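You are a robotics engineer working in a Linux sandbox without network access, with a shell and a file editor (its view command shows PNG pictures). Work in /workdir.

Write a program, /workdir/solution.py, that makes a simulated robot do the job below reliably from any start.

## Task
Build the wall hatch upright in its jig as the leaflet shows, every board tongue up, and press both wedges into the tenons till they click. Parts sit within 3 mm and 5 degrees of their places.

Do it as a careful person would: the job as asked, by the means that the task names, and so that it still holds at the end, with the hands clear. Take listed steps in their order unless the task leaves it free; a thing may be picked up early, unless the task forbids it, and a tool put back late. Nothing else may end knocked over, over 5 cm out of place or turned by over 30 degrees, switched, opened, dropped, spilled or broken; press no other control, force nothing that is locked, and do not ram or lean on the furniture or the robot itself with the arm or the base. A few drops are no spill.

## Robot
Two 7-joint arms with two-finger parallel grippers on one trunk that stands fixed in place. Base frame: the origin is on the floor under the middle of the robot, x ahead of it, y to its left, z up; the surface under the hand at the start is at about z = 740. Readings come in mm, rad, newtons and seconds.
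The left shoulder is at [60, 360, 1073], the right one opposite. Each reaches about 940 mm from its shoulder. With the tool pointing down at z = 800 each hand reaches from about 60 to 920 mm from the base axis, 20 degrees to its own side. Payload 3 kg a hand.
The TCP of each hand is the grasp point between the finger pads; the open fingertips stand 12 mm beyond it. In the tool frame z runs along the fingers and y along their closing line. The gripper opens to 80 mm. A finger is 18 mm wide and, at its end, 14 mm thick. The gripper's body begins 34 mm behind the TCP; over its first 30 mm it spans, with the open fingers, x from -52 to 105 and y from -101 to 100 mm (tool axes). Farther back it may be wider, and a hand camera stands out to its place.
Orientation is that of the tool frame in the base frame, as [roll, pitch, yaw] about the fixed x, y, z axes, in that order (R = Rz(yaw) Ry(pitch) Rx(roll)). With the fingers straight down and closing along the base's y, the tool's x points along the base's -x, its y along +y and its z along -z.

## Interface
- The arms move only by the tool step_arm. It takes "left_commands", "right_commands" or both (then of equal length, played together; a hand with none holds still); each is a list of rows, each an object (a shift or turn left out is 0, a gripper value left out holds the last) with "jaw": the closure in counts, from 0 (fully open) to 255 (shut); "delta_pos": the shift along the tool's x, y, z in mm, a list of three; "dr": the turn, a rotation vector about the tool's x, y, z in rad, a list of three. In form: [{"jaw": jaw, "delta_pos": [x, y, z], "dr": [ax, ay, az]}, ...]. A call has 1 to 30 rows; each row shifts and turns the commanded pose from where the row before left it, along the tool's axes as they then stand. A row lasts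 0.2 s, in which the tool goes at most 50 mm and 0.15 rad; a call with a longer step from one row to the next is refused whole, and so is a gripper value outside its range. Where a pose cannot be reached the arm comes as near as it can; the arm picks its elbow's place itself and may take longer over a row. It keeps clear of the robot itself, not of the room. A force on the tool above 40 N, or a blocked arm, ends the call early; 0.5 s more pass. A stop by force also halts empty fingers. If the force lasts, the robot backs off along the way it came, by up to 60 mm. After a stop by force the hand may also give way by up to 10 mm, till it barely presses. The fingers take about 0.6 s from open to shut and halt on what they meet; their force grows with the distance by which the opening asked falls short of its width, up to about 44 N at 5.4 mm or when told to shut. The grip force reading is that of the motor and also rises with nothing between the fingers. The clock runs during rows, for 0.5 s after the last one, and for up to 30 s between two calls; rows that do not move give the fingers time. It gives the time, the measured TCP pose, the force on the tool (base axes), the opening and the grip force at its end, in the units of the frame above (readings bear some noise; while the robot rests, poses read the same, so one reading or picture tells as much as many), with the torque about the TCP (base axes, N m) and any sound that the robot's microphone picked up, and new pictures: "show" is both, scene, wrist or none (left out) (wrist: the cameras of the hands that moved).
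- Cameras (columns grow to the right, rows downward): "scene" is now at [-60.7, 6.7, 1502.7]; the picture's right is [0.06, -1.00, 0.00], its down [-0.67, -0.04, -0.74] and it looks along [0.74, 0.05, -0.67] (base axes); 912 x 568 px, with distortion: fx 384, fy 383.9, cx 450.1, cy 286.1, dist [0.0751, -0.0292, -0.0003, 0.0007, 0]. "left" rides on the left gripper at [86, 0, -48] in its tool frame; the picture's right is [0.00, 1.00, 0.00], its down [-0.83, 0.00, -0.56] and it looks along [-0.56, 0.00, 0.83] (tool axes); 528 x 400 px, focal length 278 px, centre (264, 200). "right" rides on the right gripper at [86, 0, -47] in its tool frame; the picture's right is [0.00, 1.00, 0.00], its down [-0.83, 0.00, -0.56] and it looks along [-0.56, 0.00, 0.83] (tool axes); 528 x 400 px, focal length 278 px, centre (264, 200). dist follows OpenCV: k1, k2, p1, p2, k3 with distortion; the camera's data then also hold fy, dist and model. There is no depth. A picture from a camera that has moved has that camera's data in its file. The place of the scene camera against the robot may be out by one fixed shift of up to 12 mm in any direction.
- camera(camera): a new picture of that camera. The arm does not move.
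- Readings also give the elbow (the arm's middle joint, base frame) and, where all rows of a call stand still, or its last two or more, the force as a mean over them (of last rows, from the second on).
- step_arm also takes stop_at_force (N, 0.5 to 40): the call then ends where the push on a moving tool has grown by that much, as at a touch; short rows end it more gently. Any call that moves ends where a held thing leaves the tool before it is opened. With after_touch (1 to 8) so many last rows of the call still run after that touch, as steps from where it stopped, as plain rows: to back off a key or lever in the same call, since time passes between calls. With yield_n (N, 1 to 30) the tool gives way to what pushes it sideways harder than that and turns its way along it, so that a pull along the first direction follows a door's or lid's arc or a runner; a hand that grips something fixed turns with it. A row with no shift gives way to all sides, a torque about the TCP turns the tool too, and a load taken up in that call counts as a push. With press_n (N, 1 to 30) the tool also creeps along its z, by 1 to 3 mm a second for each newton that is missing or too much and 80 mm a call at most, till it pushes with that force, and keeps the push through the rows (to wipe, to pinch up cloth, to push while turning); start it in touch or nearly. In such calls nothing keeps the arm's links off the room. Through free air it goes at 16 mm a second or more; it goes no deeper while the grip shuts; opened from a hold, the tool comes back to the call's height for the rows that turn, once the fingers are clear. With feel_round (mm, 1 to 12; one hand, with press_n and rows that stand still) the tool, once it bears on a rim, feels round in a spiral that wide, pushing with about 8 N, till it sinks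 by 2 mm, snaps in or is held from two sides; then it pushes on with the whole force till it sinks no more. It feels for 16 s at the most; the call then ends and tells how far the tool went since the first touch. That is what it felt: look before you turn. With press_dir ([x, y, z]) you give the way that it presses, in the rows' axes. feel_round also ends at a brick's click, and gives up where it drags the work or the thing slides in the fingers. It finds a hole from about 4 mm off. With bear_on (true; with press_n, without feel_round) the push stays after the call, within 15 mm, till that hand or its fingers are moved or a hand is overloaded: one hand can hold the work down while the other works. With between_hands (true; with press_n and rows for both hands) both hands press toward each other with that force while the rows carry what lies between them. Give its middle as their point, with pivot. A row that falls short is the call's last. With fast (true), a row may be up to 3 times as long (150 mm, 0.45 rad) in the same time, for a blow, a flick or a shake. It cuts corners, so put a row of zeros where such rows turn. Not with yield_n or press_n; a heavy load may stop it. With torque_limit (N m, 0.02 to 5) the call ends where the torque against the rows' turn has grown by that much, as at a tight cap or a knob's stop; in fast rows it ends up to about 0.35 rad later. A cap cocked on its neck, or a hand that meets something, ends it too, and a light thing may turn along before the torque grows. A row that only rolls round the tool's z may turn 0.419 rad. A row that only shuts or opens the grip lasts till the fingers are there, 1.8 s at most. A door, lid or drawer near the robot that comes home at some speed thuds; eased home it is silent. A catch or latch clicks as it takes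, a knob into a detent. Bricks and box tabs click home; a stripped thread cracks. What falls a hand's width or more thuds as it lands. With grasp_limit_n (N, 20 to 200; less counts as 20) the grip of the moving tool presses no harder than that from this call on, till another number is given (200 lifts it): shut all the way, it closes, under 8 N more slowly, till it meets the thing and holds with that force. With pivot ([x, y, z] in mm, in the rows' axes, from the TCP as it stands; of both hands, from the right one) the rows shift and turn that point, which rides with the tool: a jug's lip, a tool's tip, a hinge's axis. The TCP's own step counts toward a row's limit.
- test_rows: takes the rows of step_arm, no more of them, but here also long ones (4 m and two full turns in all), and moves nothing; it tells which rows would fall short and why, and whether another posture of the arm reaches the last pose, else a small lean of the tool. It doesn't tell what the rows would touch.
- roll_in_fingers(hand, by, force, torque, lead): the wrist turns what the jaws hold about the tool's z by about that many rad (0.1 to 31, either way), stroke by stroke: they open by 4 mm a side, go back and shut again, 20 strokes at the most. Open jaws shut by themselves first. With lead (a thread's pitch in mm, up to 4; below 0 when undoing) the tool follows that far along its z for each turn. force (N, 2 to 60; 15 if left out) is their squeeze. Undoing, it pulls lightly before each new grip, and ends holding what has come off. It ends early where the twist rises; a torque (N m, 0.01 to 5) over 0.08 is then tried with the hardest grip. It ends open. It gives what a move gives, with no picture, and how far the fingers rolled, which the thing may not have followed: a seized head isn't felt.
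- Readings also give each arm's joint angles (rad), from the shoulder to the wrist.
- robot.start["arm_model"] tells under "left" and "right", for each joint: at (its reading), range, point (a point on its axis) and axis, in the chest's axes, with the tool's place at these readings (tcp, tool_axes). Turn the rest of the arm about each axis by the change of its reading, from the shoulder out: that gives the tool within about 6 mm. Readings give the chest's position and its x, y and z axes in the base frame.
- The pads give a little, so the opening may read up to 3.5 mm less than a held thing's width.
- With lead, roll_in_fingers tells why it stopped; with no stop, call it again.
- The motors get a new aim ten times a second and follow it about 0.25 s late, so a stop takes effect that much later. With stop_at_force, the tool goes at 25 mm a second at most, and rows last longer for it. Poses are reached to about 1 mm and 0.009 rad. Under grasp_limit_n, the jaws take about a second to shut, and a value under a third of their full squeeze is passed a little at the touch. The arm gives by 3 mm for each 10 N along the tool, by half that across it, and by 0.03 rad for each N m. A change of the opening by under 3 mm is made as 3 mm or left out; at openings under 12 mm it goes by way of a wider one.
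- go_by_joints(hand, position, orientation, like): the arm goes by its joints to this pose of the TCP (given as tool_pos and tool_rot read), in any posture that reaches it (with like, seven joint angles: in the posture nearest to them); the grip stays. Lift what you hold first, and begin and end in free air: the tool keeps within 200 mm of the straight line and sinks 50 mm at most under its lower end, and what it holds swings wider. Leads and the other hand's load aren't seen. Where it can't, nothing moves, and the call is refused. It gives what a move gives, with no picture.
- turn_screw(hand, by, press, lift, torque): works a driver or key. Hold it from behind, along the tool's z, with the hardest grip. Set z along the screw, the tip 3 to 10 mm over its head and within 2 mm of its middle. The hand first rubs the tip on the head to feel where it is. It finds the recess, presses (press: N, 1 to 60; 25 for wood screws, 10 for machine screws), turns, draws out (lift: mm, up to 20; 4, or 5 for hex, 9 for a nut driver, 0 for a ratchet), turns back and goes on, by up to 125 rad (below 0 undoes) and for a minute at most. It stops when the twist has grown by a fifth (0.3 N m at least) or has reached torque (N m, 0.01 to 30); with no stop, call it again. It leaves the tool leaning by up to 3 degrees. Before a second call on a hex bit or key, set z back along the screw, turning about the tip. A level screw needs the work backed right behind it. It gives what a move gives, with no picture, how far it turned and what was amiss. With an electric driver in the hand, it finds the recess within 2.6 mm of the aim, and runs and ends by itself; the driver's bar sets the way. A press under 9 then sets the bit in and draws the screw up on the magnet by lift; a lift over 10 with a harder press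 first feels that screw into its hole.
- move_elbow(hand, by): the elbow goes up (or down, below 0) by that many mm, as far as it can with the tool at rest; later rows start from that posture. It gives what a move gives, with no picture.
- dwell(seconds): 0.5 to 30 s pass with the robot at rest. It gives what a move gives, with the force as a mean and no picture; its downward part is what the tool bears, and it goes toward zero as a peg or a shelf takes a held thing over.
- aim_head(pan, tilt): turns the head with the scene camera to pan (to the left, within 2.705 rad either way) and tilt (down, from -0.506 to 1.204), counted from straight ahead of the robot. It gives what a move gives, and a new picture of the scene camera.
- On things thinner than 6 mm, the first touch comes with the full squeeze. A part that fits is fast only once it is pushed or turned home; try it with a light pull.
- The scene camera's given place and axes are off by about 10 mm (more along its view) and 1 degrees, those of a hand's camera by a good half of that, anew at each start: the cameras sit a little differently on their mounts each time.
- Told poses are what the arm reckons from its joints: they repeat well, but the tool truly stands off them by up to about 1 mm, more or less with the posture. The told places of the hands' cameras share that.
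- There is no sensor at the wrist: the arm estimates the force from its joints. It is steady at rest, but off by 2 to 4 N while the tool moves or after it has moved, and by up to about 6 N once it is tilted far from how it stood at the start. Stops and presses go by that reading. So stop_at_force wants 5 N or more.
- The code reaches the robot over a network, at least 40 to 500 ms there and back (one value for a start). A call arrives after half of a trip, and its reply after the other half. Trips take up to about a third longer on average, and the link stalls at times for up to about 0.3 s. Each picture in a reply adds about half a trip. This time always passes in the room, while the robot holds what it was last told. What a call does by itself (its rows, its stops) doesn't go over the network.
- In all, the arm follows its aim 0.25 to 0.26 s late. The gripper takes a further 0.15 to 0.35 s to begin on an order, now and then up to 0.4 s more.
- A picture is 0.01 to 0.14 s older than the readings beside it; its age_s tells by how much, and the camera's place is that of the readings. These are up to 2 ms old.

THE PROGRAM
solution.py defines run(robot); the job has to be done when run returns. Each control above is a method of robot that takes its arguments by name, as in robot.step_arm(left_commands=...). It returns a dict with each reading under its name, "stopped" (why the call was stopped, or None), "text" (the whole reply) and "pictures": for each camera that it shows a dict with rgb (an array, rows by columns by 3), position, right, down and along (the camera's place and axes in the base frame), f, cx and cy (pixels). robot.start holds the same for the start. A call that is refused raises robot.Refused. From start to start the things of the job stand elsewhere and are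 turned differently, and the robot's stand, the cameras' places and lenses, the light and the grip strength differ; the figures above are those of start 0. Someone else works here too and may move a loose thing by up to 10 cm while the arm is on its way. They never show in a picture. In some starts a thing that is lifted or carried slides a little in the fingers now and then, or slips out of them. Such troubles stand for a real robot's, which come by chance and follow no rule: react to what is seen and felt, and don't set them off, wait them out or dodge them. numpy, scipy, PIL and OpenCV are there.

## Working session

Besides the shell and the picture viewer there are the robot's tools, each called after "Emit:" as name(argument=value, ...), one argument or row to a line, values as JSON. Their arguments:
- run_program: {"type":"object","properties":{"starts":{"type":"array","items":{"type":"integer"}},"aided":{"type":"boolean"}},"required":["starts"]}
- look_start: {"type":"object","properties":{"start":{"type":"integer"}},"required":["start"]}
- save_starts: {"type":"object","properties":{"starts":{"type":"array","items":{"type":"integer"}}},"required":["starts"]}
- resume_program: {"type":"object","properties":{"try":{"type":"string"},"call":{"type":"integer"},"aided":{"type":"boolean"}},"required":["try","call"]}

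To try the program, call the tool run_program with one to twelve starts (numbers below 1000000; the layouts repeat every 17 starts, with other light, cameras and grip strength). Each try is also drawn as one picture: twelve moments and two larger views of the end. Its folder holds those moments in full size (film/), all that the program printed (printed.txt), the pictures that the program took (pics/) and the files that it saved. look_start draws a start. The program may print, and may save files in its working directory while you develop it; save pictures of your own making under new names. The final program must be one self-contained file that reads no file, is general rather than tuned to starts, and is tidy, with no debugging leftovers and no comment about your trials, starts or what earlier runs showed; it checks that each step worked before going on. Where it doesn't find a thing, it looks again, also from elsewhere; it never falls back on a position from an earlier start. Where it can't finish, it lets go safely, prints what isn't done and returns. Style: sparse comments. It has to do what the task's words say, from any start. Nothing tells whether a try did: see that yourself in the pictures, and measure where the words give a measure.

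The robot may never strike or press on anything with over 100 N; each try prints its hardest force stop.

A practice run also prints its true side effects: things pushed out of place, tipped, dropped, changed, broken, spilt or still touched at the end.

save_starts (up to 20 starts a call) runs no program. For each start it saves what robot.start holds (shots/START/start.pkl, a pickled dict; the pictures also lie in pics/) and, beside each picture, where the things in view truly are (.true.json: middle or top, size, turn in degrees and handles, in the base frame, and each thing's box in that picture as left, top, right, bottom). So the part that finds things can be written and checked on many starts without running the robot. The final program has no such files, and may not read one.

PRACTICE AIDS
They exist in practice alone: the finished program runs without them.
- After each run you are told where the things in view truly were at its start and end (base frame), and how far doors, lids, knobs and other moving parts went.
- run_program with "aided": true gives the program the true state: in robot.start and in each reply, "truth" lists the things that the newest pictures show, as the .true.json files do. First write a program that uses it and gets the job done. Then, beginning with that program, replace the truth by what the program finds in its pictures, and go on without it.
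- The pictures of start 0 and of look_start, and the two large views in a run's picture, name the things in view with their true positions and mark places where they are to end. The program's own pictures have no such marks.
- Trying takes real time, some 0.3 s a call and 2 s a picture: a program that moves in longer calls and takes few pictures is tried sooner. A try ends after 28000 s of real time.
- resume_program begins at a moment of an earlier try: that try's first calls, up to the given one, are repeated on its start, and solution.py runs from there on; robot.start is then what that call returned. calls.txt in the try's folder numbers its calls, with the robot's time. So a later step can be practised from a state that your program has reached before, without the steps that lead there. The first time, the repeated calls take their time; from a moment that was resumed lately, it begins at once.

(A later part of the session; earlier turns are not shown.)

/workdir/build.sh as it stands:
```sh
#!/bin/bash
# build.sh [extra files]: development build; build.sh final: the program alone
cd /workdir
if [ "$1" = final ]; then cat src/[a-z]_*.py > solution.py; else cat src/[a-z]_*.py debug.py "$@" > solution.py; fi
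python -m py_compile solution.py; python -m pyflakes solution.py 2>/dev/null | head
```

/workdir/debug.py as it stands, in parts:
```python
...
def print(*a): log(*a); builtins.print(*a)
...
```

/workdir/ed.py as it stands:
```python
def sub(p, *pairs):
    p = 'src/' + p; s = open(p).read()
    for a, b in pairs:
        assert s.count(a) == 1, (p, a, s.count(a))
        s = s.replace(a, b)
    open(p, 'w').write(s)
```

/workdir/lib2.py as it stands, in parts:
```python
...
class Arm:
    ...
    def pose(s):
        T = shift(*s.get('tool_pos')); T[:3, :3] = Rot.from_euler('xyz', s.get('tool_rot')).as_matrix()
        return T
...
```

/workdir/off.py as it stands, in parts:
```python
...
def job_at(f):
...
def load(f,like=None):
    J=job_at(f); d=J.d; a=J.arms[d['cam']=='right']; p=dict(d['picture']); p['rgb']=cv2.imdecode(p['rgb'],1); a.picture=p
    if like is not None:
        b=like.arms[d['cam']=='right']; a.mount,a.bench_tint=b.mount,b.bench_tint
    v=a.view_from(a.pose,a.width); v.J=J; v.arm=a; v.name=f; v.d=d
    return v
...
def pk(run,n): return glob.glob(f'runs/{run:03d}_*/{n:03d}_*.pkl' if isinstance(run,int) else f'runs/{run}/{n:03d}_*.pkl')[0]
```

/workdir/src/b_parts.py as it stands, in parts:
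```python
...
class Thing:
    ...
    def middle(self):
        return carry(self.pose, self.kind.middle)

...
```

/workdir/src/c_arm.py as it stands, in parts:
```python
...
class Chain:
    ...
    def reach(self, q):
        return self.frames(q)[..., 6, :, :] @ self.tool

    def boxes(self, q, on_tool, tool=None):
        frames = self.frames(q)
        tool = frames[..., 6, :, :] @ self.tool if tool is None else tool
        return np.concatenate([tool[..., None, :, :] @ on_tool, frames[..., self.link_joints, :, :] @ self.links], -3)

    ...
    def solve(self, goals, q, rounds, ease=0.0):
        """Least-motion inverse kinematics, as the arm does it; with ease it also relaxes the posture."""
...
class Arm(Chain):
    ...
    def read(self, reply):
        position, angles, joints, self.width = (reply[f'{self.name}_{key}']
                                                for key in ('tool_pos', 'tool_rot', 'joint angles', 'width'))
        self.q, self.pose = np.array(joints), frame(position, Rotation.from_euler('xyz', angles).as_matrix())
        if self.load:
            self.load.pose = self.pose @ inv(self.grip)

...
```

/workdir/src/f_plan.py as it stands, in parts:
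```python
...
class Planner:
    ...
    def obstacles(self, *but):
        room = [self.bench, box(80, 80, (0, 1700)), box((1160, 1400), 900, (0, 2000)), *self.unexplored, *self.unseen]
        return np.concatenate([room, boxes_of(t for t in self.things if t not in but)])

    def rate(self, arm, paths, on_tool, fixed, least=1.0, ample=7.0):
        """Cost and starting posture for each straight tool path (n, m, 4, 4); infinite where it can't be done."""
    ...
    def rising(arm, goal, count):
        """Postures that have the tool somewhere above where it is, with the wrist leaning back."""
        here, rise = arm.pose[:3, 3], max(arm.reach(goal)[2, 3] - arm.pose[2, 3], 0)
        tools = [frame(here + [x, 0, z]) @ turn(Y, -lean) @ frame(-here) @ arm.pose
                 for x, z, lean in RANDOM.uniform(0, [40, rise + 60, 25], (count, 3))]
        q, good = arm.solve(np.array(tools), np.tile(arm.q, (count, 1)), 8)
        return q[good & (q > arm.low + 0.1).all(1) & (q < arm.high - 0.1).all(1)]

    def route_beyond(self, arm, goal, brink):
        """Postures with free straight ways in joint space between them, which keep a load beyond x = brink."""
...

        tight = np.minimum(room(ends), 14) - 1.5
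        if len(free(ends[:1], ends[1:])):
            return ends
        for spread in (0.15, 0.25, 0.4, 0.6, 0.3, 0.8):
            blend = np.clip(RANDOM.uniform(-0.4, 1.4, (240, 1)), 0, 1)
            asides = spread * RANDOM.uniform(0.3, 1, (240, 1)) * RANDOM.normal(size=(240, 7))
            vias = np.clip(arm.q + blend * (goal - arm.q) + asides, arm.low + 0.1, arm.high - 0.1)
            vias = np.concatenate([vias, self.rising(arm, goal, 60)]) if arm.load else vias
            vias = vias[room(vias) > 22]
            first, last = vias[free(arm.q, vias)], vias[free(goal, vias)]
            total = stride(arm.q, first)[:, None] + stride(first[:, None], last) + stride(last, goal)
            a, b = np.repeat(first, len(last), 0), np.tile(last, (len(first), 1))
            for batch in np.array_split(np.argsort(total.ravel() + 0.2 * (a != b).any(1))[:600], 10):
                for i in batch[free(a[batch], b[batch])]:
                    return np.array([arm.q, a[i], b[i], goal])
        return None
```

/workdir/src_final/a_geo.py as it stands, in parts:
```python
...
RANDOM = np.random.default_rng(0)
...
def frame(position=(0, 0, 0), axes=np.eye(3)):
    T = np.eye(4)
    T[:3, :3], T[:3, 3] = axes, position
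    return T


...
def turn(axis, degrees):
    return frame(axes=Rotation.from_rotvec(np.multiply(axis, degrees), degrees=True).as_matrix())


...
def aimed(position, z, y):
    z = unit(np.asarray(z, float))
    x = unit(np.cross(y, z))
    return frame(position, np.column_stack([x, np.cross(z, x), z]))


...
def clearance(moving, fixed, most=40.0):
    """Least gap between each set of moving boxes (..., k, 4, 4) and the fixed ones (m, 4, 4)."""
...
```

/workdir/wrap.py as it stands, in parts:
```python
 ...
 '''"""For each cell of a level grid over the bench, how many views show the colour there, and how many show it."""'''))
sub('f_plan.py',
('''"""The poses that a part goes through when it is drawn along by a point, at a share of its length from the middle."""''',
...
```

```bash
cd /workdir; cat > t61.py <<'E'
from rp import *
import re,time
cases=[]
for f in sorted(glob.glob('runs/03[39]_*/log.txt')):
    run=f.split('/')[1]; L=open(f).read().split('\n'); shot=None
    for i,l in enumerate(L):
        m=re.match(r'\s*(\d+) shot',l)
        if m: shot=int(m[1])
        m=re.match(r'> (\d+) (insert) (left|right) (.*wedge)',l)
        if not m or int(m[1])!=shot: continue
        qs=[]
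        for k in L[i+1:]:
            if k.startswith(('>','!!')): break
            if ' go_b ' in k and k.split()[2]==m[3][0]: qs.append(np.array(re.findall(r'\[([^\]]*)\]',k)[2].split(),float))
        if not qs or k.startswith('!!'): continue
        J=job_at(pk(run,shot)); arm=J.arms[m[3]=='right']
        if not arm.load or abs(arm.load.middle[0]-660)>4 or abs(arm.load.middle[1])>30: continue
        o=arm.other; pose=aimed((J.front-110,430*o.side,J.table+330),-Z,Y); c,s=J.rate(o,pose[None,None],o.on_tool,J.obstacles()); o.q,o.pose=s[0],pose
        J.unseen=[]; cases.append((run,shot,J,arm,qs[-1]))
if __name__=='__main__':
  for run,shot,J,arm,goal in cases[:5]:
    fixed=J.obstacles(arm.load); here=arm.pose[:3,3]
    print(run,shot,arm.name,arm.pose[:3,0].round(1),'goal',arm.reach(goal)[:3,0].round(1),arm.reach(goal)[:3,2].round(1),'ends',clearance(arm.boxes(np.array([arm.q,goal]),arm.on_tool),fixed,60.).round())
    for lean in (0,15,30,45):
        tools=np.array([frame(here+[0,0,z])@turn(Y,-lean)@frame(-here)@arm.pose for z in range(0,341,40)])
        q,good=arm.solve(tools,np.tile(arm.q,(len(tools),1)),8)
        print('  ',lean,good*1,clearance(arm.boxes(q,arm.on_tool),fixed,60.).round(),np.minimum(q-arm.low,arm.high-q).min(1).round(1))
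E
export OMP_NUM_THREADS=1 OPENBLAS_NUM_THREADS=1; timeout 250 python t61.py
```

```text
033_start104 643 right [-0.  -1.  -0.2] goal [ 0.  -1.  -0.2] [-0.   0.2 -1. ] ends [13. 19.]
   0 [1 1 1 1 1 1 1 1 1] [13. 11. 11. 11. 12. 33. 60. 60. 60.] [1.  1.1 1.2 1.2 1.2 1.1 1.1 1.  0.9]
   15 [1 1 1 1 1 1 1 1 1] [30. 30. 29. 23. 23. 60. 60. 60. 60.] [0.8 0.9 1.  1.1 1.1 1.2 1.2 1.2 1.2]
   30 [1 1 1 1 1 1 1 1 1] [38. 47. 40. 40. 54. 60. 60. 60. 60.] [0.5 0.6 0.6 0.7 0.8 0.9 1.  1.1 1.1]
   45 [1 1 1 1 1 1 1 1 1] [35. 32. 28. 25. 28. 60. 60. 60. 60.] [0.2 0.2 0.3 0.4 0.4 0.5 0.7 0.8 0.9]
033_start104 672 left [-0.   1.  -0.1] goal [-0.   1.  -0.2] [-0.  -0.2 -1. ] ends [12. 18.]
   0 [1 1 1 1 1 1 1 1 1] [13.  6.  6.  7.  9. 32. 60. 60. 60.] [1.  1.1 1.1 1.1 1.  1.  0.9 0.8 0.7]
   15 [1 1 1 1 1 1 1 1 1] [28. 28. 26. 21. 22. 60. 60. 60. 60.] [1.  1.1 1.1 1.2 1.2 1.2 1.2 1.1 1. ]
   30 [1 1 1 1 1 1 1 1 1] [42. 45. 38. 38. 53. 60. 60. 60. 60.] [0.7 0.7 0.8 0.9 1.  1.1 1.1 1.2 1.2]
   45 [1 1 1 1 1 1 1 1 1] [-4. -1.  7. 26. 55. 60. 60. 60. 60.] [0.4 0.4 0.5 0.6 0.7 0.8 0.9 1.  1.1]
033_start106 561 right [ 0.  -1.  -0.2] goal [-0.  -1.  -0.2] [ 0.   0.2 -1. ] ends [16. 21.]
   0 [1 1 1 1 1 1 1 1 1] [16.  9.  9.  9. 11. 32. 60. 60. 60.] [1.  1.1 1.2 1.2 1.1 1.1 1.  0.9 0.8]
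   15 [1 1 1 1 1 1 1 1 1] [29. 29. 27. 22. 22. 60. 60. 60. 60.] [0.9 1.  1.  1.1 1.2 1.2 1.2 1.2 1.1]
   30 [1 1 1 1 1 1 1 1 1] [42. 46. 39. 39. 53. 60. 60. 60. 60.] [0.5 0.6 0.7 0.8 0.8 0.9 1.  1.1 1.2]
   45 [1 1 1 1 1 1 1 1 1] [30. 27. 25. 26. 35. 60. 60. 60. 60.] [0.2 0.3 0.3 0.4 0.5 0.6 0.7 0.8 0.9]
033_start106 620 left [-0.   1.   0.3] goal [-0.  -0.9  0.4] [ 0.  -0.4 -0.9] ends [16. 15.]
   0 [1 1 1 1 1 1 1 1 1] [16.  9.  9. 10. 12. 29. 60. 60. 60.] [0.9 1.  0.9 0.9 0.9 0.8 0.7 0.6 0.4]
   15 [1 1 1 1 1 1 1 1 1] [29. 29. 28. 22. 22. 58. 60. 60. 60.] [1.  1.1 1.2 1.2 1.1 1.1 1.  0.9 0.8]
   30 [1 1 1 1 1 1 1 1 1] [43. 45. 38. 38. 51. 60. 60. 60. 60.] [1.1 1.1 1.2 1.2 1.2 1.2 1.2 1.2 1.1]
   45 [1 1 1 1 1 1 1 1 1] [42. 53. 60. 60. 60. 60. 60. 60. 60.] [1.  1.  1.1 1.1 1.1 1.1 1.2 1.2 1.2]
033_start108 702 left [ 0.   1.  -0.2] goal [ 0.   1.  -0.2] [ 0.  -0.2 -1. ] ends [18. 18.]
   0 [1 1 1 1 1 1 1 1 1] [18. 12. 11. 11. 12. 35. 60. 60. 60.] [1.  1.1 1.2 1.2 1.2 1.1 1.  1.  0.9]
   15 [1 1 1 1 1 1 1 1 1] [30. 30. 29. 23. 25. 60. 60. 60. 60.] [0.9 0.9 1.  1.1 1.1 1.2 1.2 1.2 1.1]
   30 [1 1 1 1 1 1 1 1 1] [42. 48. 41. 41. 56. 60. 60. 60. 60.] [0.5 0.6 0.6 0.7 0.8 0.9 1.  1.1 1.2]
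   45 [1 1 1 1 1 1 1 1 1] [26. 23. 20. 19. 25. 60. 60. 60. 60.] [0.2 0.2 0.3 0.4 0.5 0.6 0.7 0.8 0.9]
```

```bash
cd /workdir; python - <<'E'
from ed import sub
sub('f_plan.py',('''        """Postures that have the tool somewhere above where it is, with the wrist leaning back."""
        here, rise = arm.pose[:3, 3], max(arm.reach(goal)[2, 3] - arm.pose[2, 3], 0)
        tools = [frame(here + [x, 0, z]) @ turn(Y, -lean) @ frame(-here) @ arm.pose
                 for x, z, lean in RANDOM.uniform(0, [40, rise + 60, 25], (count, 3))]
''','''        """Postures with the wrist leaning back and the tool a little above where it is, or above the goal's height."""
        here, rise = arm.pose[:3, 3], max(arm.reach(goal)[2, 3] - arm.pose[2, 3], 0)
        tools = [frame(here + [x, 0, z + rise * RANDOM.integers(2)]) @ turn(Y, -lean) @ frame(-here) @ arm.pose
                 for x, z, lean in RANDOM.uniform(0, [25, 90, 40], (count, 3))]
'''),("self.rising(arm, goal, 60)","self.rising(arm, goal, 40)"))
E
cat > t62.py <<'E'
from t61 import *
for run,shot,J,arm,goal in cases:
    out=[]
    for k in range(2):
        t=time.process_time(); r=J.route_beyond(arm,goal,J.front+60); t=time.process_time()-t
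        if r is None: out.append('none %.1fs'%t+' '*30); continue
        q=np.concatenate([np.linspace(a,b,20) for a,b in zip(r,r[1:])]); p=(arm.reach(q)@inv(arm.grip)@np.append(arm.load.kind.middle,1))[:,:3]
        out.append('x %3.0f-%3.0f y%4.0f z%5.0f way %4.0f j %.1f %.1fs'%(p[:,0].min(),p[:,0].max(),abs(p[:,1]).max(),p[:,2].max(),norm(np.diff(p,axis=0),axis=1).sum(),abs(np.diff(q,axis=0)).max(1).sum(),t))
    print(run[4:].ljust(10),shot,*out,sep=' | ',flush=True)
E
export OMP_NUM_THREADS=1 OPENBLAS_NUM_THREADS=1; timeout 250 python t62.py
```

```text
start104   | 643 | x 659-783 y 114 z 1103 way  429 j 1.6 0.5s | x 659-783 y 114 z 1111 way  440 j 1.6 0.6s
start104   | 672 | x 660-785 y 114 z 1113 way  449 j 1.8 1.0s | x 660-785 y 114 z 1102 way  434 j 1.8 0.5s
start106   | 561 | x 653-785 y 135 z 1086 way  566 j 1.4 0.7s | x 660-786 y 117 z 1099 way  428 j 1.8 1.2s
start106   | 620 | x 658-788 y 112 z 1173 way  632 j 3.4 1.0s | x 652-788 y 112 z 1131 way  587 j 3.1 2.5s
start108   | 702 | x 660-784 y 113 z 1093 way  428 j 1.8 1.7s | x 660-784 y 113 z 1086 way  422 j 1.9 0.6s
start108   | 815 | x 661-786 y 120 z 1111 way  459 j 2.1 0.6s | x 661-785 y 120 z 1094 way  449 j 1.4 0.5s
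start110   | 622 | x 660-784 y 118 z 1137 way  485 j 1.7 2.7s | x 660-807 y 151 z 1175 way  644 j 2.7 3.4s
start110   | 749 | x 653-785 y 112 z 1089 way  498 j 2.2 4.0s | x 659-785 y 112 z 1091 way  427 j 1.7 0.5s
start115   | 593 | x 659-783 y 117 z 1117 way  458 j 1.9 3.1s | x 659-783 y 117 z 1128 way  472 j 1.8 2.5s
start115   | 710 | x 660-782 y 112 z 1147 way  494 j 1.9 1.2s | x 660-783 y 112 z 1100 way  418 j 1.7 1.6s
start116   | 732 | x 659-783 y 117 z 1107 way  444 j 1.8 0.5s | x 659-783 y 117 z 1158 way  593 j 2.6 3.5s
start116   | 863 | none 3.5s                               | x 659-782 y 113 z 1145 way  497 j 2.0 0.6s
start5004  | 808 | x 655-785 y 119 z 1101 way  516 j 1.3 1.3s | x 660-785 y 119 z 1105 way  450 j 2.0 0.6s
start5004  | 998 | none 3.9s                               | x 661-786 y 115 z 1095 way  431 j 1.9 2.3s
start110   | 586 | x 660-785 y 115 z 1106 way  449 j 1.9 1.9s | x 660-785 y 115 z 1102 way  440 j 1.8 2.1s
start110   | 622 | x 660-788 y 117 z 1110 way  442 j 1.8 1.3s | x 660-787 y 117 z 1117 way  462 j 2.0 0.6s
start111   | 551 | x 660-786 y 120 z 1128 way  496 j 2.4 1.2s | x 660-785 y 120 z 1111 way  451 j 2.2 1.2s
start111   | 594 | x 660-786 y 120 z 1116 way  467 j 2.1 1.1s | x 652-786 y 121 z 1087 way  525 j 1.1 1.2s
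start113   | 580 | none 3.5s                               | x 660-783 y 117 z 1079 way  476 j 3.5 4.0s
start113   | 689 | x 661-786 y 112 z 1093 way  467 j 1.9 1.2s | none 3.7s                              
start117   | 1057 | x 653-785 y 117 z 1113 way  575 j 1.7 3.2s | x 660-785 y 117 z 1098 way  428 j 1.7 2.5s
start117   | 1104 | x 658-786 y 115 z 1129 way  473 j 1.7 0.6s | x 658-787 y 115 z 1100 way  438 j 1.9 0.7s
start118   | 705 | x 659-786 y 116 z 1123 way  466 j 1.9 0.6s | x 659-786 y 116 z 1149 way  500 j 1.8 1.2s
start118   | 757 | x 653-785 y 117 z 1073 way  435 j 1.5 0.5s | x 660-785 y 117 z 1110 way  454 j 2.0 1.5s
start5004  | 631 | x 660-789 y 117 z 1108 way  447 j 1.8 0.6s | x 660-787 y 117 z 1129 way  488 j 2.1 0.5s
start5004  | 741 | x 660-785 y 113 z 1145 way  495 j 1.7 0.6s | x 660-784 y 113 z 1142 way  532 j 1.5 0.6s
```

```bash
cd /workdir; python - <<'E'
from ed import sub
sub('f_plan.py',('''        tools = [frame(here + [x, 0, z + rise * RANDOM.integers(2)]) @ turn(Y, -lean) @ frame(-here) @ arm.pose
                 for x, z, lean in RANDOM.uniform(0, [25, 90, 40], (count, 3))]
''','''        tools = [frame(here + [x, 0, z + (rise + 30) * RANDOM.integers(2)]) @ turn(Y, -lean) @ frame(-here) @ arm.pose
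                 for x, z, lean in RANDOM.uniform([-4, 0, 10], [20, 50, 40], (count, 3))]
'''))
E
export OMP_NUM_THREADS=1 OPENBLAS_NUM_THREADS=1; (timeout 250 python t62.py > v/r1.txt &  timeout 100 python t60.py 'runs/039_start1*/log.txt' '^(?!.*wedge)' > v/r2.txt; wait); cat v/r1.txt v/r2.txt
```

```text
start104   | 643 | x 659-783 y 114 z 1121 way  456 j 1.9 0.8s | x 659-783 y 114 z 1118 way  454 j 2.0 2.0s
start104   | 672 | x 660-785 y 114 z 1111 way  461 j 2.0 1.6s | x 660-785 y 114 z 1143 way  501 j 1.9 2.4s
start106   | 561 | x 660-785 y 117 z 1115 way  450 j 1.9 0.8s | x 660-787 y 117 z 1121 way  456 j 2.0 0.9s
start106   | 620 | x 658-788 y 112 z 1141 way  491 j 3.1 1.2s | x 657-788 y 112 z 1121 way  521 j 4.0 2.3s
start108   | 702 | x 660-784 y 113 z 1109 way  446 j 1.9 0.8s | x 660-785 y 113 z 1111 way  438 j 1.8 0.6s
start108   | 815 | x 661-785 y 120 z 1118 way  464 j 2.1 1.0s | x 661-785 y 120 z 1110 way  451 j 1.7 0.7s
start110   | 622 | x 660-785 y 118 z 1116 way  454 j 1.9 0.6s | x 660-785 y 118 z 1108 way  442 j 1.9 1.3s
start110   | 749 | x 659-786 y 112 z 1118 way  456 j 2.0 1.2s | x 659-785 y 112 z 1143 way  510 j 2.2 0.7s
start115   | 593 | x 659-783 y 117 z 1115 way  457 j 1.9 0.7s | x 659-783 y 117 z 1120 way  470 j 2.1 0.7s
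start115   | 710 | x 660-783 y 112 z 1125 way  463 j 1.9 0.7s | x 660-782 y 112 z 1114 way  446 j 1.9 0.8s
start116   | 732 | x 659-783 y 117 z 1109 way  467 j 2.2 0.8s | x 659-783 y 117 z 1107 way  447 j 2.0 0.5s
start116   | 863 | x 659-782 y 113 z 1120 way  474 j 2.1 0.9s | x 659-782 y 113 z 1108 way  446 j 1.9 1.4s
start5004  | 808 | x 660-785 y 119 z 1125 way  470 j 1.8 0.8s | x 660-787 y 119 z 1107 way  459 j 2.1 0.8s
start5004  | 998 | x 661-786 y 115 z 1125 way  464 j 2.0 0.9s | x 661-786 y 115 z 1127 way  481 j 2.1 0.6s
start110   | 586 | x 660-785 y 115 z 1131 way  482 j 2.0 0.7s | x 660-785 y 115 z 1107 way  447 j 2.1 0.5s
start110   | 622 | x 660-788 y 117 z 1112 way  447 j 1.9 0.9s | x 660-786 y 117 z 1108 way  450 j 2.0 0.8s
start111   | 551 | x 660-785 y 120 z 1112 way  458 j 2.0 0.7s | x 660-785 y 120 z 1113 way  460 j 2.0 0.7s
start111   | 594 | x 660-786 y 120 z 1109 way  445 j 1.8 0.7s | x 660-787 y 120 z 1127 way  473 j 1.9 1.0s
start113   | 580 | x 660-783 y 117 z 1106 way  449 j 1.8 0.7s | x 660-784 y 117 z 1121 way  470 j 2.0 0.7s
start113   | 689 | x 660-785 y 112 z 1120 way  554 j 1.9 1.5s | x 661-785 y 112 z 1122 way  491 j 1.8 1.3s
start117   | 1057 | x 660-786 y 117 z 1118 way  475 j 2.1 1.4s | x 660-785 y 117 z 1145 way  492 j 1.8 0.7s
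start117   | 1104 | x 658-787 y 115 z 1116 way  466 j 2.0 0.8s | x 658-787 y 115 z 1141 way  496 j 1.8 0.9s
start118   | 705 | x 654-786 y 116 z 1111 way  478 j 1.4 0.7s | x 659-786 y 116 z 1114 way  479 j 2.2 0.7s
start118   | 757 | x 660-786 y 117 z 1113 way  454 j 1.9 1.1s | x 660-785 y 117 z 1112 way  455 j 1.9 0.8s
start5004  | 631 | x 660-787 y 117 z 1108 way  449 j 2.1 0.8s | x 660-787 y 117 z 1111 way  459 j 2.0 1.4s
start5004  | 741 | x 660-784 y 113 z 1108 way  440 j 1.9 0.7s | x 660-784 y 113 z 1126 way  500 j 2.3 0.8s
start110   | 67 | inse | tongued r | front 612 | x 787-806 y 196 z  830 way  204 j 1.5 1.0s | x 787-808 y 196 z  836 way  207 j 1.5 1.2s
start110   | 98 | inse | stile     | front 612 | x 776-808 y 351 z  948 way  308 j 3.4 1.2s | x 777-804 y 351 z  948 way  292 j 3.4 1.5s
start110   | 154 | hand | stile     | front 612 | x 702-840 y 305 z 1163 way  918 j 2.5 1.9s | x 702-812 y 389 z 1241 way 1029 j 3.9 4.1s
start110   | 171 | inse | stile     | front 612 | x 690-783 y 122 z  960 way  169 j 2.7 1.0s | x 704-783 y 108 z  959 way  162 j 2.7 1.4s
start110   | 208 | inse | pale boar | front 612 | x 694-758 y 380 z 1071 way  590 j 3.1 1.8s | x 694-745 y 316 z 1177 way  617 j 3.5 1.9s
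start110   | 248 | inse | pale boar | front 612 | x 645-745 y 304 z 1050 way  507 j 3.1 1.1s | x 638-745 y 304 z 1102 way  596 j 3.0 2.5s
start110   | 289 | inse | pale boar | front 612 | x 720-794 y 314 z 1137 way  575 j 3.5 1.3s | x 741-807 y 304 z 1112 way  597 j 3.7 0.9s
start110   | 334 | inse | pale boar | front 612 | x 744-861 y 306 z 1115 way  567 j 1.0 0.6s | x 744-839 y 306 z 1117 way  544 j 0.8 0.8s
start110   | 380 | inse | slotted b | front 612 | x 743-860 y 305 z 1109 way  631 j 3.2 1.6s | x 717-794 y 305 z 1104 way  565 j 3.4 1.9s
start110   | 440 | inse | pale boar | front 612 | x 749-880 y 307 z 1102 way  571 j 1.2 0.5s | x 749-854 y 307 z 1140 way  577 j 1.1 1.0s
start110   | 483 | inse | grooved r | front 612 | x 810-858 y 437 z 1165 way  445 j 3.0 0.0s | x 810-858 y 437 z 1165 way  445 j 3.0 0.0s
start111   | 68 | inse | tongued r | front 612 | x 785-810 y 226 z  836 way  235 j 1.4 0.8s | x 785-811 y 226 z  835 way  239 j 1.4 1.1s
start111   | 98 | inse | stile     | front 612 | x 785-828 y 281 z  944 way  265 j 2.7 1.4s | x 781-821 y 281 z  944 way  277 j 2.7 1.7s
start111   | 125 | hand | stile     | front 612 | x 660-756 y 422 z  937 way  666 j 4.0 2.5s | x 707-773 y 337 z 1136 way  845 j 2.8 3.5s
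start111   | 142 | inse | stile     | front 612 | x 695-786 y 151 z  979 way  240 j 2.4 0.9s | x 709-802 y 118 z  965 way  219 j 2.9 0.8s
start111   | 174 | inse | pale boar | front 612 | x 695-749 y 307 z 1143 way  593 j 3.2 1.5s | x 695-793 y 307 z 1185 way  649 j 3.3 2.3s
start111   | 268 | inse | pale boar | front 612 | x 631-744 y 307 z 1024 way  460 j 3.2 2.1s | x 644-744 y 307 z 1065 way  499 j 3.0 1.4s
start111   | 305 | inse | pale boar | front 612 | x 728-805 y 389 z 1087 way  593 j 3.6 1.5s | x 746-823 y 308 z 1111 way  648 j 3.6 1.8s
start111   | 369 | inse | pale boar | front 612 | x 747-838 y 306 z 1146 way  596 j 0.9 0.7s | x 747-850 y 306 z 1144 way  593 j 0.9 0.9s
start111   | 435 | inse | slotted b | front 612 | x 611-744 y 306 z 1023 way  490 j 3.1 0.5s | x 716-744 y 306 z 1104 way  522 j 3.3 1.9s
start111   | 475 | inse | pale boar | front 612 | x 749-837 y 306 z 1087 way  505 j 1.0 1.3s | x 735-830 y 306 z 1139 way  626 j 1.0 1.2s
start111   | 514 | inse | grooved r | front 612 | x 780-848 y 431 z 1150 way  632 j 4.7 2.1s | x 780-811 y 431 z 1100 way  585 j 4.7 2.5s
start113   | 67 | inse | tongued r | front 612 | x 750-787 y 197 z  832 way  209 j 1.5 1.1s | x 750-788 y 197 z  839 way  215 j 1.5 1.2s
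start113   | 101 | inse | stile     | front 612 | x 735-793 y 343 z  942 way  299 j 2.8 1.6s | x 737-802 y 343 z  941 way  303 j 2.8 1.6s
start113   | 129 | hand | stile     | front 612 | x 709-880 y 270 z 1141 way  845 j 2.1 1.9s | x 709-777 y 343 z 1127 way  792 j 2.6 4.0s
start113   | 146 | inse | stile     | front 612 | x 707-805 y 134 z  976 way  189 j 2.4 0.8s | x 707-786 y 117 z  997 way  290 j 2.4 0.9s
start113   | 182 | hand | pale boar | front 612 | x 645-695 y 307 z  910 way  297 j 2.1 0.4s | x 641-695 y 306 z  933 way  321 j 2.1 0.5s
start113   | 202 | hand | pale boar | front 612 | x 624-647 y  91 z  955 way  224 j 2.2 0.2s | none 1.5s                              
start113   | 220 | inse | pale boar | front 612 | x 629-746 y  59 z 1027 way  258 j 3.2 0.3s | x 650-746 y  54 z 1046 way  219 j 3.9 0.5s
start113   | 260 | inse | pale boar | front 612 | x 613-745 y 307 z 1027 way  505 j 3.2 0.7s | x 641-745 y 307 z 1066 way  588 j 3.0 2.3s
start113   | 299 | inse | pale boar | front 612 | x 745-862 y 306 z 1134 way  685 j 3.2 0.8s | x 732-801 y 306 z 1090 way  535 j 3.4 0.8s
start113   | 344 | inse | pale boar | front 612 | x 748-848 y 307 z 1080 way  516 j 0.7 0.5s | x 748-834 y 307 z 1094 way  563 j 0.9 0.7s
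start113   | 393 | inse | slotted b | front 612 | x 730-828 y 306 z 1139 way  620 j 3.3 1.4s | x 682-809 y 306 z 1090 way  575 j 3.1 1.1s
```

```bash
cd /workdir; cp solution.py solution_043.py.bak; ./build.sh final; awk 'length>120' solution.py | wc -l; rm -rf src_bak11; cp -r src src_bak11; diff solution_043.py.bak solution.py; ls runs | tail -3
```

```text
0
1380c1380,1394
<         """Postures from here to the goal, with free straight ways in joint space between them."""
---
>         """Postures from here to the goal. A load is carried well back from the bench's edge, where that can be done."""
>         route = self.route_beyond(arm, goal, self.front + 60)
>         return self.route_beyond(arm, goal, self.front) if route is None and arm.load else route
> 
>     @staticmethod
>     def rising(arm, goal, count):
>         """Postures with the wrist leaning back and the tool a little above where it is, or above the goal's height."""
>         here, rise = arm.pose[:3, 3], max(arm.reach(goal)[2, 3] - arm.pose[2, 3], 0)
>         tools = [frame(here + [x, 0, z + (rise + 30) * RANDOM.integers(2)]) @ turn(Y, -lean) @ frame(-here) @ arm.pose
>                  for x, z, lean in RANDOM.uniform([-4, 0, 10], [20, 50, 40], (count, 3))]
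>         q, good = arm.solve(np.array(tools), np.tile(arm.q, (count, 1)), 8)
>         return q[good & (q > arm.low + 0.1).all(1) & (q < arm.high - 0.1).all(1)]
> 
>     def route_beyond(self, arm, goal, brink):
>         """Postures with free straight ways in joint space between them, which keep a load beyond x = brink."""
1387,1388c1401,1402
<                 middle = arm.reach(q) @ inv(arm.grip) @ np.append(arm.load.kind.middle, 1)
<                 gap = np.minimum(gap, middle[:, 0] - self.front + 25)
---
>                 x = arm.reach(np.concatenate([ends, q]))[:, 0] @ inv(arm.grip) @ np.append(arm.load.kind.middle, 1)
>                 gap = np.minimum(gap, 22 + x[2:] - min(brink, *x[:2] - 8))
1412a1427
>             vias = np.concatenate([vias, self.rising(arm, goal, 40)]) if arm.load else vias
043_start7006
043_start7007
043_start7008
```

Emit:
run_program(
  starts=[7009,7010,7011,7012,7013,7014,7015,7016],
)

```text
start 7009: the program ran to its end; ended at 1095 s after 535 calls; force stops 0; side effects: none; picture: runs/044_start7009/film.png
truly, at the start (base frame, mm): tongued rail middle [794.0, 198.0, 760.0], turned 2.0 degrees; grooved rail middle [735.0, 427.0, 757.0], turned 13.0 degrees; grooved stile middle [780.0, 264.0, 753.0], turned -92.0 degrees; grooved stile middle [781.0, 324.0, 753.0], turned -91.0 degrees; pale hatch board middle [645.0, -305.0, 769.0], turned -90.0 degrees; pale hatch board middle [695.0, -305.0, 769.0], turned -90.0 degrees; pale hatch board middle [795.0, -305.0, 769.0], turned -90.0 degrees; pale hatch board middle [845.0, -305.0, 769.0], turned -90.0 degrees; slotted hatch board middle [745.0, -305.0, 769.0], turned -90.0 degrees; pale hatch board middle [895.0, -305.0, 769.0], turned -90.0 degrees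; tenon wedge middle [660.0, 25.0, 765.0], turned -90.0 degrees; tenon wedge middle [660.0, -25.0, 765.0], turned -90.0 degrees
truly, at the end (base frame, mm): tongued rail middle [785.0, 0.0, 772.0], turned -90.0 degrees; grooved rail middle [785.0, 0.0, 1020.0], turned -90.0 degrees; grooved stile middle [785.0, 112.0, 897.0], turned -90.0 degrees; grooved stile middle [785.0, -112.0, 897.0], turned 90.0 degrees; pale hatch board middle [785.0, 0.0, 807.0], turned 90.0 degrees; pale hatch board middle [785.0, -1.0, 843.0], turned 90.0 degrees; pale hatch board middle [785.0, -1.0, 879.0], turned 90.0 degrees; pale hatch board middle [785.0, 0.0, 915.0], turned -90.0 degrees; slotted hatch board middle [785.0, 0.0, 951.0], turned 90.0 degrees; pale hatch board middle [785.0, -1.0, 987.0], turned -90.0 degrees; tenon wedge middle [785.0, 116.0, 1036.0], turned -90.0 degrees; tenon wedge middle [785.0, -116.0, 1036.0], turned -88.0 degrees
The hatch is built and both wedges have clicked.

start 7010: the program ran to its end; ended at 1188 s after 604 calls; force stops 0; side effects: none; picture: runs/044_start7010/film.png
truly, at the start (base frame, mm): tongued rail middle [787.0, 224.0, 760.0], turned -1.0 degrees; grooved rail middle [788.0, 427.0, 757.0], turned 8.0 degrees; grooved stile middle [778.0, 281.0, 753.0], turned -92.0 degrees; grooved stile middle [791.0, 354.0, 753.0], turned -87.0 degrees; pale hatch board middle [645.0, -305.0, 769.0], turned -90.0 degrees; pale hatch board middle [695.0, -305.0, 769.0], turned -90.0 degrees; pale hatch board middle [795.0, -305.0, 769.0], turned -90.0 degrees; pale hatch board middle [845.0, -305.0, 769.0], turned -90.0 degrees; slotted hatch board middle [745.0, -305.0, 769.0], turned -90.0 degrees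; pale hatch board middle [895.0, -305.0, 769.0], turned -90.0 degrees; tenon wedge middle [660.0, 25.0, 765.0], turned -90.0 degrees; tenon wedge middle [660.0, -25.0, 765.0], turned -90.0 degrees
truly, at the end (base frame, mm): tongued rail middle [785.0, 0.0, 772.0], turned -90.0 degrees; grooved rail middle [785.0, 0.0, 1020.0], turned -90.0 degrees; grooved stile middle [785.0, 112.0, 897.0], turned -90.0 degrees; grooved stile middle [785.0, -112.0, 896.0], turned 90.0 degrees; pale hatch board middle [785.0, 0.0, 843.0], turned 90.0 degrees; pale hatch board middle [785.0, 0.0, 807.0], turned 90.0 degrees; pale hatch board middle [785.0, 0.0, 879.0], turned 90.0 degrees; pale hatch board middle [785.0, 1.0, 915.0], turned -90.0 degrees; slotted hatch board middle [785.0, 1.0, 951.0], turned 90.0 degrees; pale hatch board middle [785.0, 0.0, 987.0], turned -90.0 degrees; tenon wedge middle [785.0, 116.0, 1036.0], turned -89.0 degrees; tenon wedge middle [785.0, -116.0, 1036.0], turned -89.0 degrees
The hatch is built and both wedges have clicked.

start 7011: the program ran to its end; ended at 1238 s after 631 calls; force stops 0; side effects: none; picture: runs/044_start7011/film.png
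truly, at the start (base frame, mm): tongued rail middle [742.0, 194.0, 760.0], turned 1.0 degrees; grooved rail middle [736.0, 415.0, 757.0], turned 8.0 degrees; grooved stile middle [822.0, 261.0, 753.0], turned -95.0 degrees; grooved stile middle [761.0, 345.0, 753.0], turned -89.0 degrees; pale hatch board middle [645.0, -305.0, 769.0], turned -90.0 degrees; pale hatch board middle [695.0, -305.0, 769.0], turned -90.0 degrees; pale hatch board middle [795.0, -305.0, 769.0], turned -90.0 degrees; pale hatch board middle [845.0, -305.0, 769.0], turned -90.0 degrees; slotted hatch board middle [745.0, -305.0, 769.0], turned -90.0 degrees; pale hatch board middle [895.0, -305.0, 769.0], turned -90.0 degrees; tenon wedge middle [660.0, 25.0, 765.0], turned -90.0 degrees; tenon wedge middle [660.0, -25.0, 765.0], turned -90.0 degrees
truly, at the end (base frame, mm): tongued rail middle [785.0, 0.0, 772.0], turned -90.0 degrees; grooved rail middle [785.0, 0.0, 1020.0], turned 90.0 degrees; grooved stile middle [785.0, -112.0, 896.0], turned 90.0 degrees; grooved stile middle [785.0, 112.0, 896.0], turned -90.0 degrees; pale hatch board middle [785.0, 0.0, 915.0], turned -90.0 degrees; pale hatch board middle [785.0, 1.0, 807.0], turned 90.0 degrees; pale hatch board middle [785.0, -1.0, 843.0], turned 90.0 degrees; pale hatch board middle [785.0, -1.0, 879.0], turned -90.0 degrees; slotted hatch board middle [785.0, 0.0, 951.0], turned 90.0 degrees; pale hatch board middle [785.0, 0.0, 987.0], turned -90.0 degrees; tenon wedge middle [785.0, 116.0, 1036.0], turned -90.0 degrees; tenon wedge middle [785.0, -116.0, 1036.0], turned -88.0 degrees
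The hatch is built and both wedges have clicked.

start 7012: the program ran to its end; ended at 978 s after 524 calls; force stops 0; side effects: none; picture: runs/044_start7012/film.png
truly, at the start (base frame, mm): tongued rail middle [787.0, 197.0, 760.0], turned 1.0 degrees; grooved rail middle [809.0, 436.0, 757.0], turned 7.0 degrees; grooved stile middle [791.0, 263.0, 753.0], turned -84.0 degrees; grooved stile middle [778.0, 352.0, 753.0], turned -85.0 degrees; pale hatch board middle [645.0, -305.0, 769.0], turned -90.0 degrees; pale hatch board middle [695.0, -305.0, 769.0], turned -90.0 degrees; pale hatch board middle [795.0, -305.0, 769.0], turned -90.0 degrees; pale hatch board middle [845.0, -305.0, 769.0], turned -90.0 degrees; slotted hatch board middle [745.0, -305.0, 769.0], turned -90.0 degrees; pale hatch board middle [895.0, -305.0, 769.0], turned -90.0 degrees; tenon wedge middle [660.0, 25.0, 765.0], turned -90.0 degrees; tenon wedge middle [660.0, -25.0, 765.0], turned -90.0 degrees
truly, at the end (base frame, mm): tongued rail middle [785.0, -1.0, 772.0], turned -90.0 degrees; grooved rail middle [785.0, -1.0, 1020.0], turned -90.0 degrees; grooved stile middle [785.0, -113.0, 897.0], turned 90.0 degrees; grooved stile middle [786.0, 111.0, 897.0], turned -90.0 degrees; pale hatch board middle [785.0, -1.0, 843.0], turned 90.0 degrees; pale hatch board middle [785.0, 0.0, 807.0], turned 90.0 degrees; pale hatch board middle [785.0, -1.0, 879.0], turned 90.0 degrees; pale hatch board middle [785.0, -1.0, 915.0], turned -90.0 degrees; slotted hatch board middle [785.0, -2.0, 951.0], turned 90.0 degrees; pale hatch board middle [785.0, -1.0, 987.0], turned -90.0 degrees; tenon wedge middle [786.0, 115.0, 1036.0], turned -90.0 degrees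; tenon wedge middle [785.0, -117.0, 1036.0], turned -90.0 degrees
The hatch is built and both wedges have clicked.

start 7013: the program ran to its end; ended at 1170 s after 625 calls; force stops 0; side effects: none; picture: runs/044_start7013/film.png
truly, at the start (base frame, mm): tongued rail middle [788.0, 226.0, 760.0], turned -1.0 degrees; grooved rail middle [778.0, 432.0, 757.0], turned 11.0 degrees; grooved stile middle [787.0, 281.0, 753.0], turned -92.0 degrees; grooved stile middle [757.0, 337.0, 753.0], turned -89.0 degrees; pale hatch board middle [645.0, -305.0, 769.0], turned -90.0 degrees; pale hatch board middle [695.0, -305.0, 769.0], turned -90.0 degrees; pale hatch board middle [795.0, -305.0, 769.0], turned -90.0 degrees; pale hatch board middle [845.0, -305.0, 769.0], turned -90.0 degrees; slotted hatch board middle [745.0, -305.0, 769.0], turned -90.0 degrees; pale hatch board middle [895.0, -305.0, 769.0], turned -90.0 degrees; tenon wedge middle [660.0, 25.0, 765.0], turned -90.0 degrees; tenon wedge middle [660.0, -25.0, 765.0], turned -90.0 degrees
truly, at the end (base frame, mm): tongued rail middle [785.0, 0.0, 772.0], turned -90.0 degrees; grooved rail middle [785.0, 0.0, 1020.0], turned -90.0 degrees; grooved stile middle [785.0, 112.0, 896.0], turned -90.0 degrees; grooved stile middle [785.0, -112.0, 896.0], turned 90.0 degrees; pale hatch board middle [785.0, 0.0, 843.0], turned 90.0 degrees; pale hatch board middle [785.0, 0.0, 807.0], turned 90.0 degrees; pale hatch board middle [785.0, 0.0, 879.0], turned -90.0 degrees; pale hatch board middle [785.0, 1.0, 915.0], turned -90.0 degrees; slotted hatch board middle [785.0, 0.0, 951.0], turned 90.0 degrees; pale hatch board middle [785.0, 0.0, 987.0], turned -90.0 degrees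; tenon wedge middle [785.0, 116.0, 1036.0], turned -90.0 degrees; tenon wedge middle [785.0, -116.0, 1036.0], turned -90.0 degrees
The hatch is built and both wedges have clicked.

start 7014: the program ran to its end; ended at 1026 s after 541 calls; force stops 0; side effects: none; picture: runs/044_start7014/film.png
truly, at the start (base frame, mm): tongued rail middle [734.0, 207.0, 760.0], turned 4.0 degrees; grooved rail middle [780.0, 441.0, 757.0], turned -17.0 degrees; grooved stile middle [733.0, 277.0, 753.0], turned -87.0 degrees; grooved stile middle [738.0, 346.0, 753.0], turned -90.0 degrees; pale hatch board middle [645.0, -305.0, 769.0], turned -90.0 degrees; pale hatch board middle [695.0, -305.0, 769.0], turned -90.0 degrees; pale hatch board middle [795.0, -305.0, 769.0], turned -90.0 degrees; pale hatch board middle [845.0, -305.0, 769.0], turned -90.0 degrees; slotted hatch board middle [745.0, -305.0, 769.0], turned -90.0 degrees; pale hatch board middle [895.0, -305.0, 769.0], turned -90.0 degrees; tenon wedge middle [660.0, 25.0, 765.0], turned -90.0 degrees; tenon wedge middle [660.0, -25.0, 765.0], turned -90.0 degrees
truly, at the end (base frame, mm): tongued rail middle [785.0, -1.0, 772.0], turned -90.0 degrees; grooved rail middle [785.0, -1.0, 1020.0], turned -90.0 degrees; grooved stile middle [786.0, 111.0, 896.0], turned -90.0 degrees; grooved stile middle [785.0, -113.0, 896.0], turned 90.0 degrees; pale hatch board middle [785.0, -1.0, 843.0], turned 90.0 degrees; pale hatch board middle [785.0, 0.0, 807.0], turned 90.0 degrees; pale hatch board middle [785.0, -1.0, 879.0], turned 90.0 degrees; pale hatch board middle [785.0, 0.0, 915.0], turned -90.0 degrees; slotted hatch board middle [785.0, -1.0, 951.0], turned 90.0 degrees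; pale hatch board middle [785.0, -1.0, 987.0], turned -90.0 degrees; tenon wedge middle [786.0, 115.0, 1036.0], turned -90.0 degrees; tenon wedge middle [785.0, -117.0, 1036.0], turned -90.0 degrees
The hatch is built and both wedges have clicked.

start 7015: the program ran to its end; ended at 937 s after 525 calls; force stops 0; side effects: none; picture: runs/044_start7015/film.png
truly, at the start (base frame, mm): tongued rail middle [748.0, 196.0, 760.0], turned -1.0 degrees; grooved rail middle [740.0, 424.0, 757.0], turned -4.0 degrees; grooved stile middle [760.0, 269.0, 753.0], turned -94.0 degrees; grooved stile middle [740.0, 342.0, 753.0], turned -87.0 degrees; pale hatch board middle [645.0, -305.0, 769.0], turned -90.0 degrees; pale hatch board middle [695.0, -305.0, 769.0], turned -90.0 degrees; pale hatch board middle [795.0, -305.0, 769.0], turned -90.0 degrees; pale hatch board middle [845.0, -305.0, 769.0], turned -90.0 degrees; slotted hatch board middle [745.0, -305.0, 769.0], turned -90.0 degrees; pale hatch board middle [895.0, -305.0, 769.0], turned -90.0 degrees; tenon wedge middle [660.0, 25.0, 765.0], turned -90.0 degrees; tenon wedge middle [660.0, -25.0, 765.0], turned -90.0 degrees
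truly, at the end (base frame, mm): tongued rail middle [785.0, 0.0, 772.0], turned -90.0 degrees; grooved rail middle [785.0, 0.0, 1020.0], turned 90.0 degrees; grooved stile middle [786.0, 112.0, 896.0], turned -90.0 degrees; grooved stile middle [785.0, -112.0, 896.0], turned 90.0 degrees; pale hatch board middle [785.0, -1.0, 843.0], turned 90.0 degrees; pale hatch board middle [785.0, 0.0, 807.0], turned 90.0 degrees; pale hatch board middle [785.0, -1.0, 879.0], turned 90.0 degrees; pale hatch board middle [786.0, 0.0, 915.0], turned -90.0 degrees; slotted hatch board middle [785.0, -1.0, 951.0], turned 90.0 degrees; pale hatch board middle [785.0, -1.0, 987.0], turned -90.0 degrees; tenon wedge middle [786.0, 116.0, 1036.0], turned -90.0 degrees; tenon wedge middle [785.0, -116.0, 1036.0], turned -90.0 degrees
The hatch is built and both wedges have clicked.

start 7016: the program ran to its end; ended at 1083 s after 569 calls; force stops 0; side effects: none; picture: runs/044_start7016/film.png
truly, at the start (base frame, mm): tongued rail middle [810.0, 206.0, 760.0], turned 3.0 degrees; grooved rail middle [747.0, 406.0, 757.0], turned 2.0 degrees; grooved stile middle [756.0, 269.0, 753.0], turned -93.0 degrees; grooved stile middle [765.0, 334.0, 753.0], turned -89.0 degrees; pale hatch board middle [645.0, -305.0, 769.0], turned -90.0 degrees; pale hatch board middle [695.0, -305.0, 769.0], turned -90.0 degrees; pale hatch board middle [795.0, -305.0, 769.0], turned -90.0 degrees; pale hatch board middle [845.0, -305.0, 769.0], turned -90.0 degrees; slotted hatch board middle [745.0, -305.0, 769.0], turned -90.0 degrees; pale hatch board middle [895.0, -305.0, 769.0], turned -90.0 degrees; tenon wedge middle [660.0, 25.0, 765.0], turned -90.0 degrees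; tenon wedge middle [660.0, -25.0, 765.0], turned -90.0 degrees
truly, at the end (base frame, mm): tongued rail middle [785.0, -1.0, 772.0], turned -90.0 degrees; grooved rail middle [785.0, -1.0, 1020.0], turned -90.0 degrees; grooved stile middle [785.0, 111.0, 896.0], turned -90.0 degrees; grooved stile middle [785.0, -113.0, 897.0], turned 90.0 degrees; pale hatch board middle [785.0, 0.0, 843.0], turned 90.0 degrees; pale hatch board middle [785.0, 0.0, 807.0], turned 90.0 degrees; pale hatch board middle [785.0, -1.0, 879.0], turned 90.0 degrees; pale hatch board middle [785.0, 0.0, 915.0], turned -90.0 degrees; slotted hatch board middle [785.0, -1.0, 951.0], turned 90.0 degrees; pale hatch board middle [785.0, -1.0, 987.0], turned -90.0 degrees; tenon wedge middle [785.0, 115.0, 1036.0], turned -90.0 degrees; tenon wedge middle [785.0, -117.0, 1036.0], turned -90.0 degrees
The hatch is built and both wedges have clicked.
```

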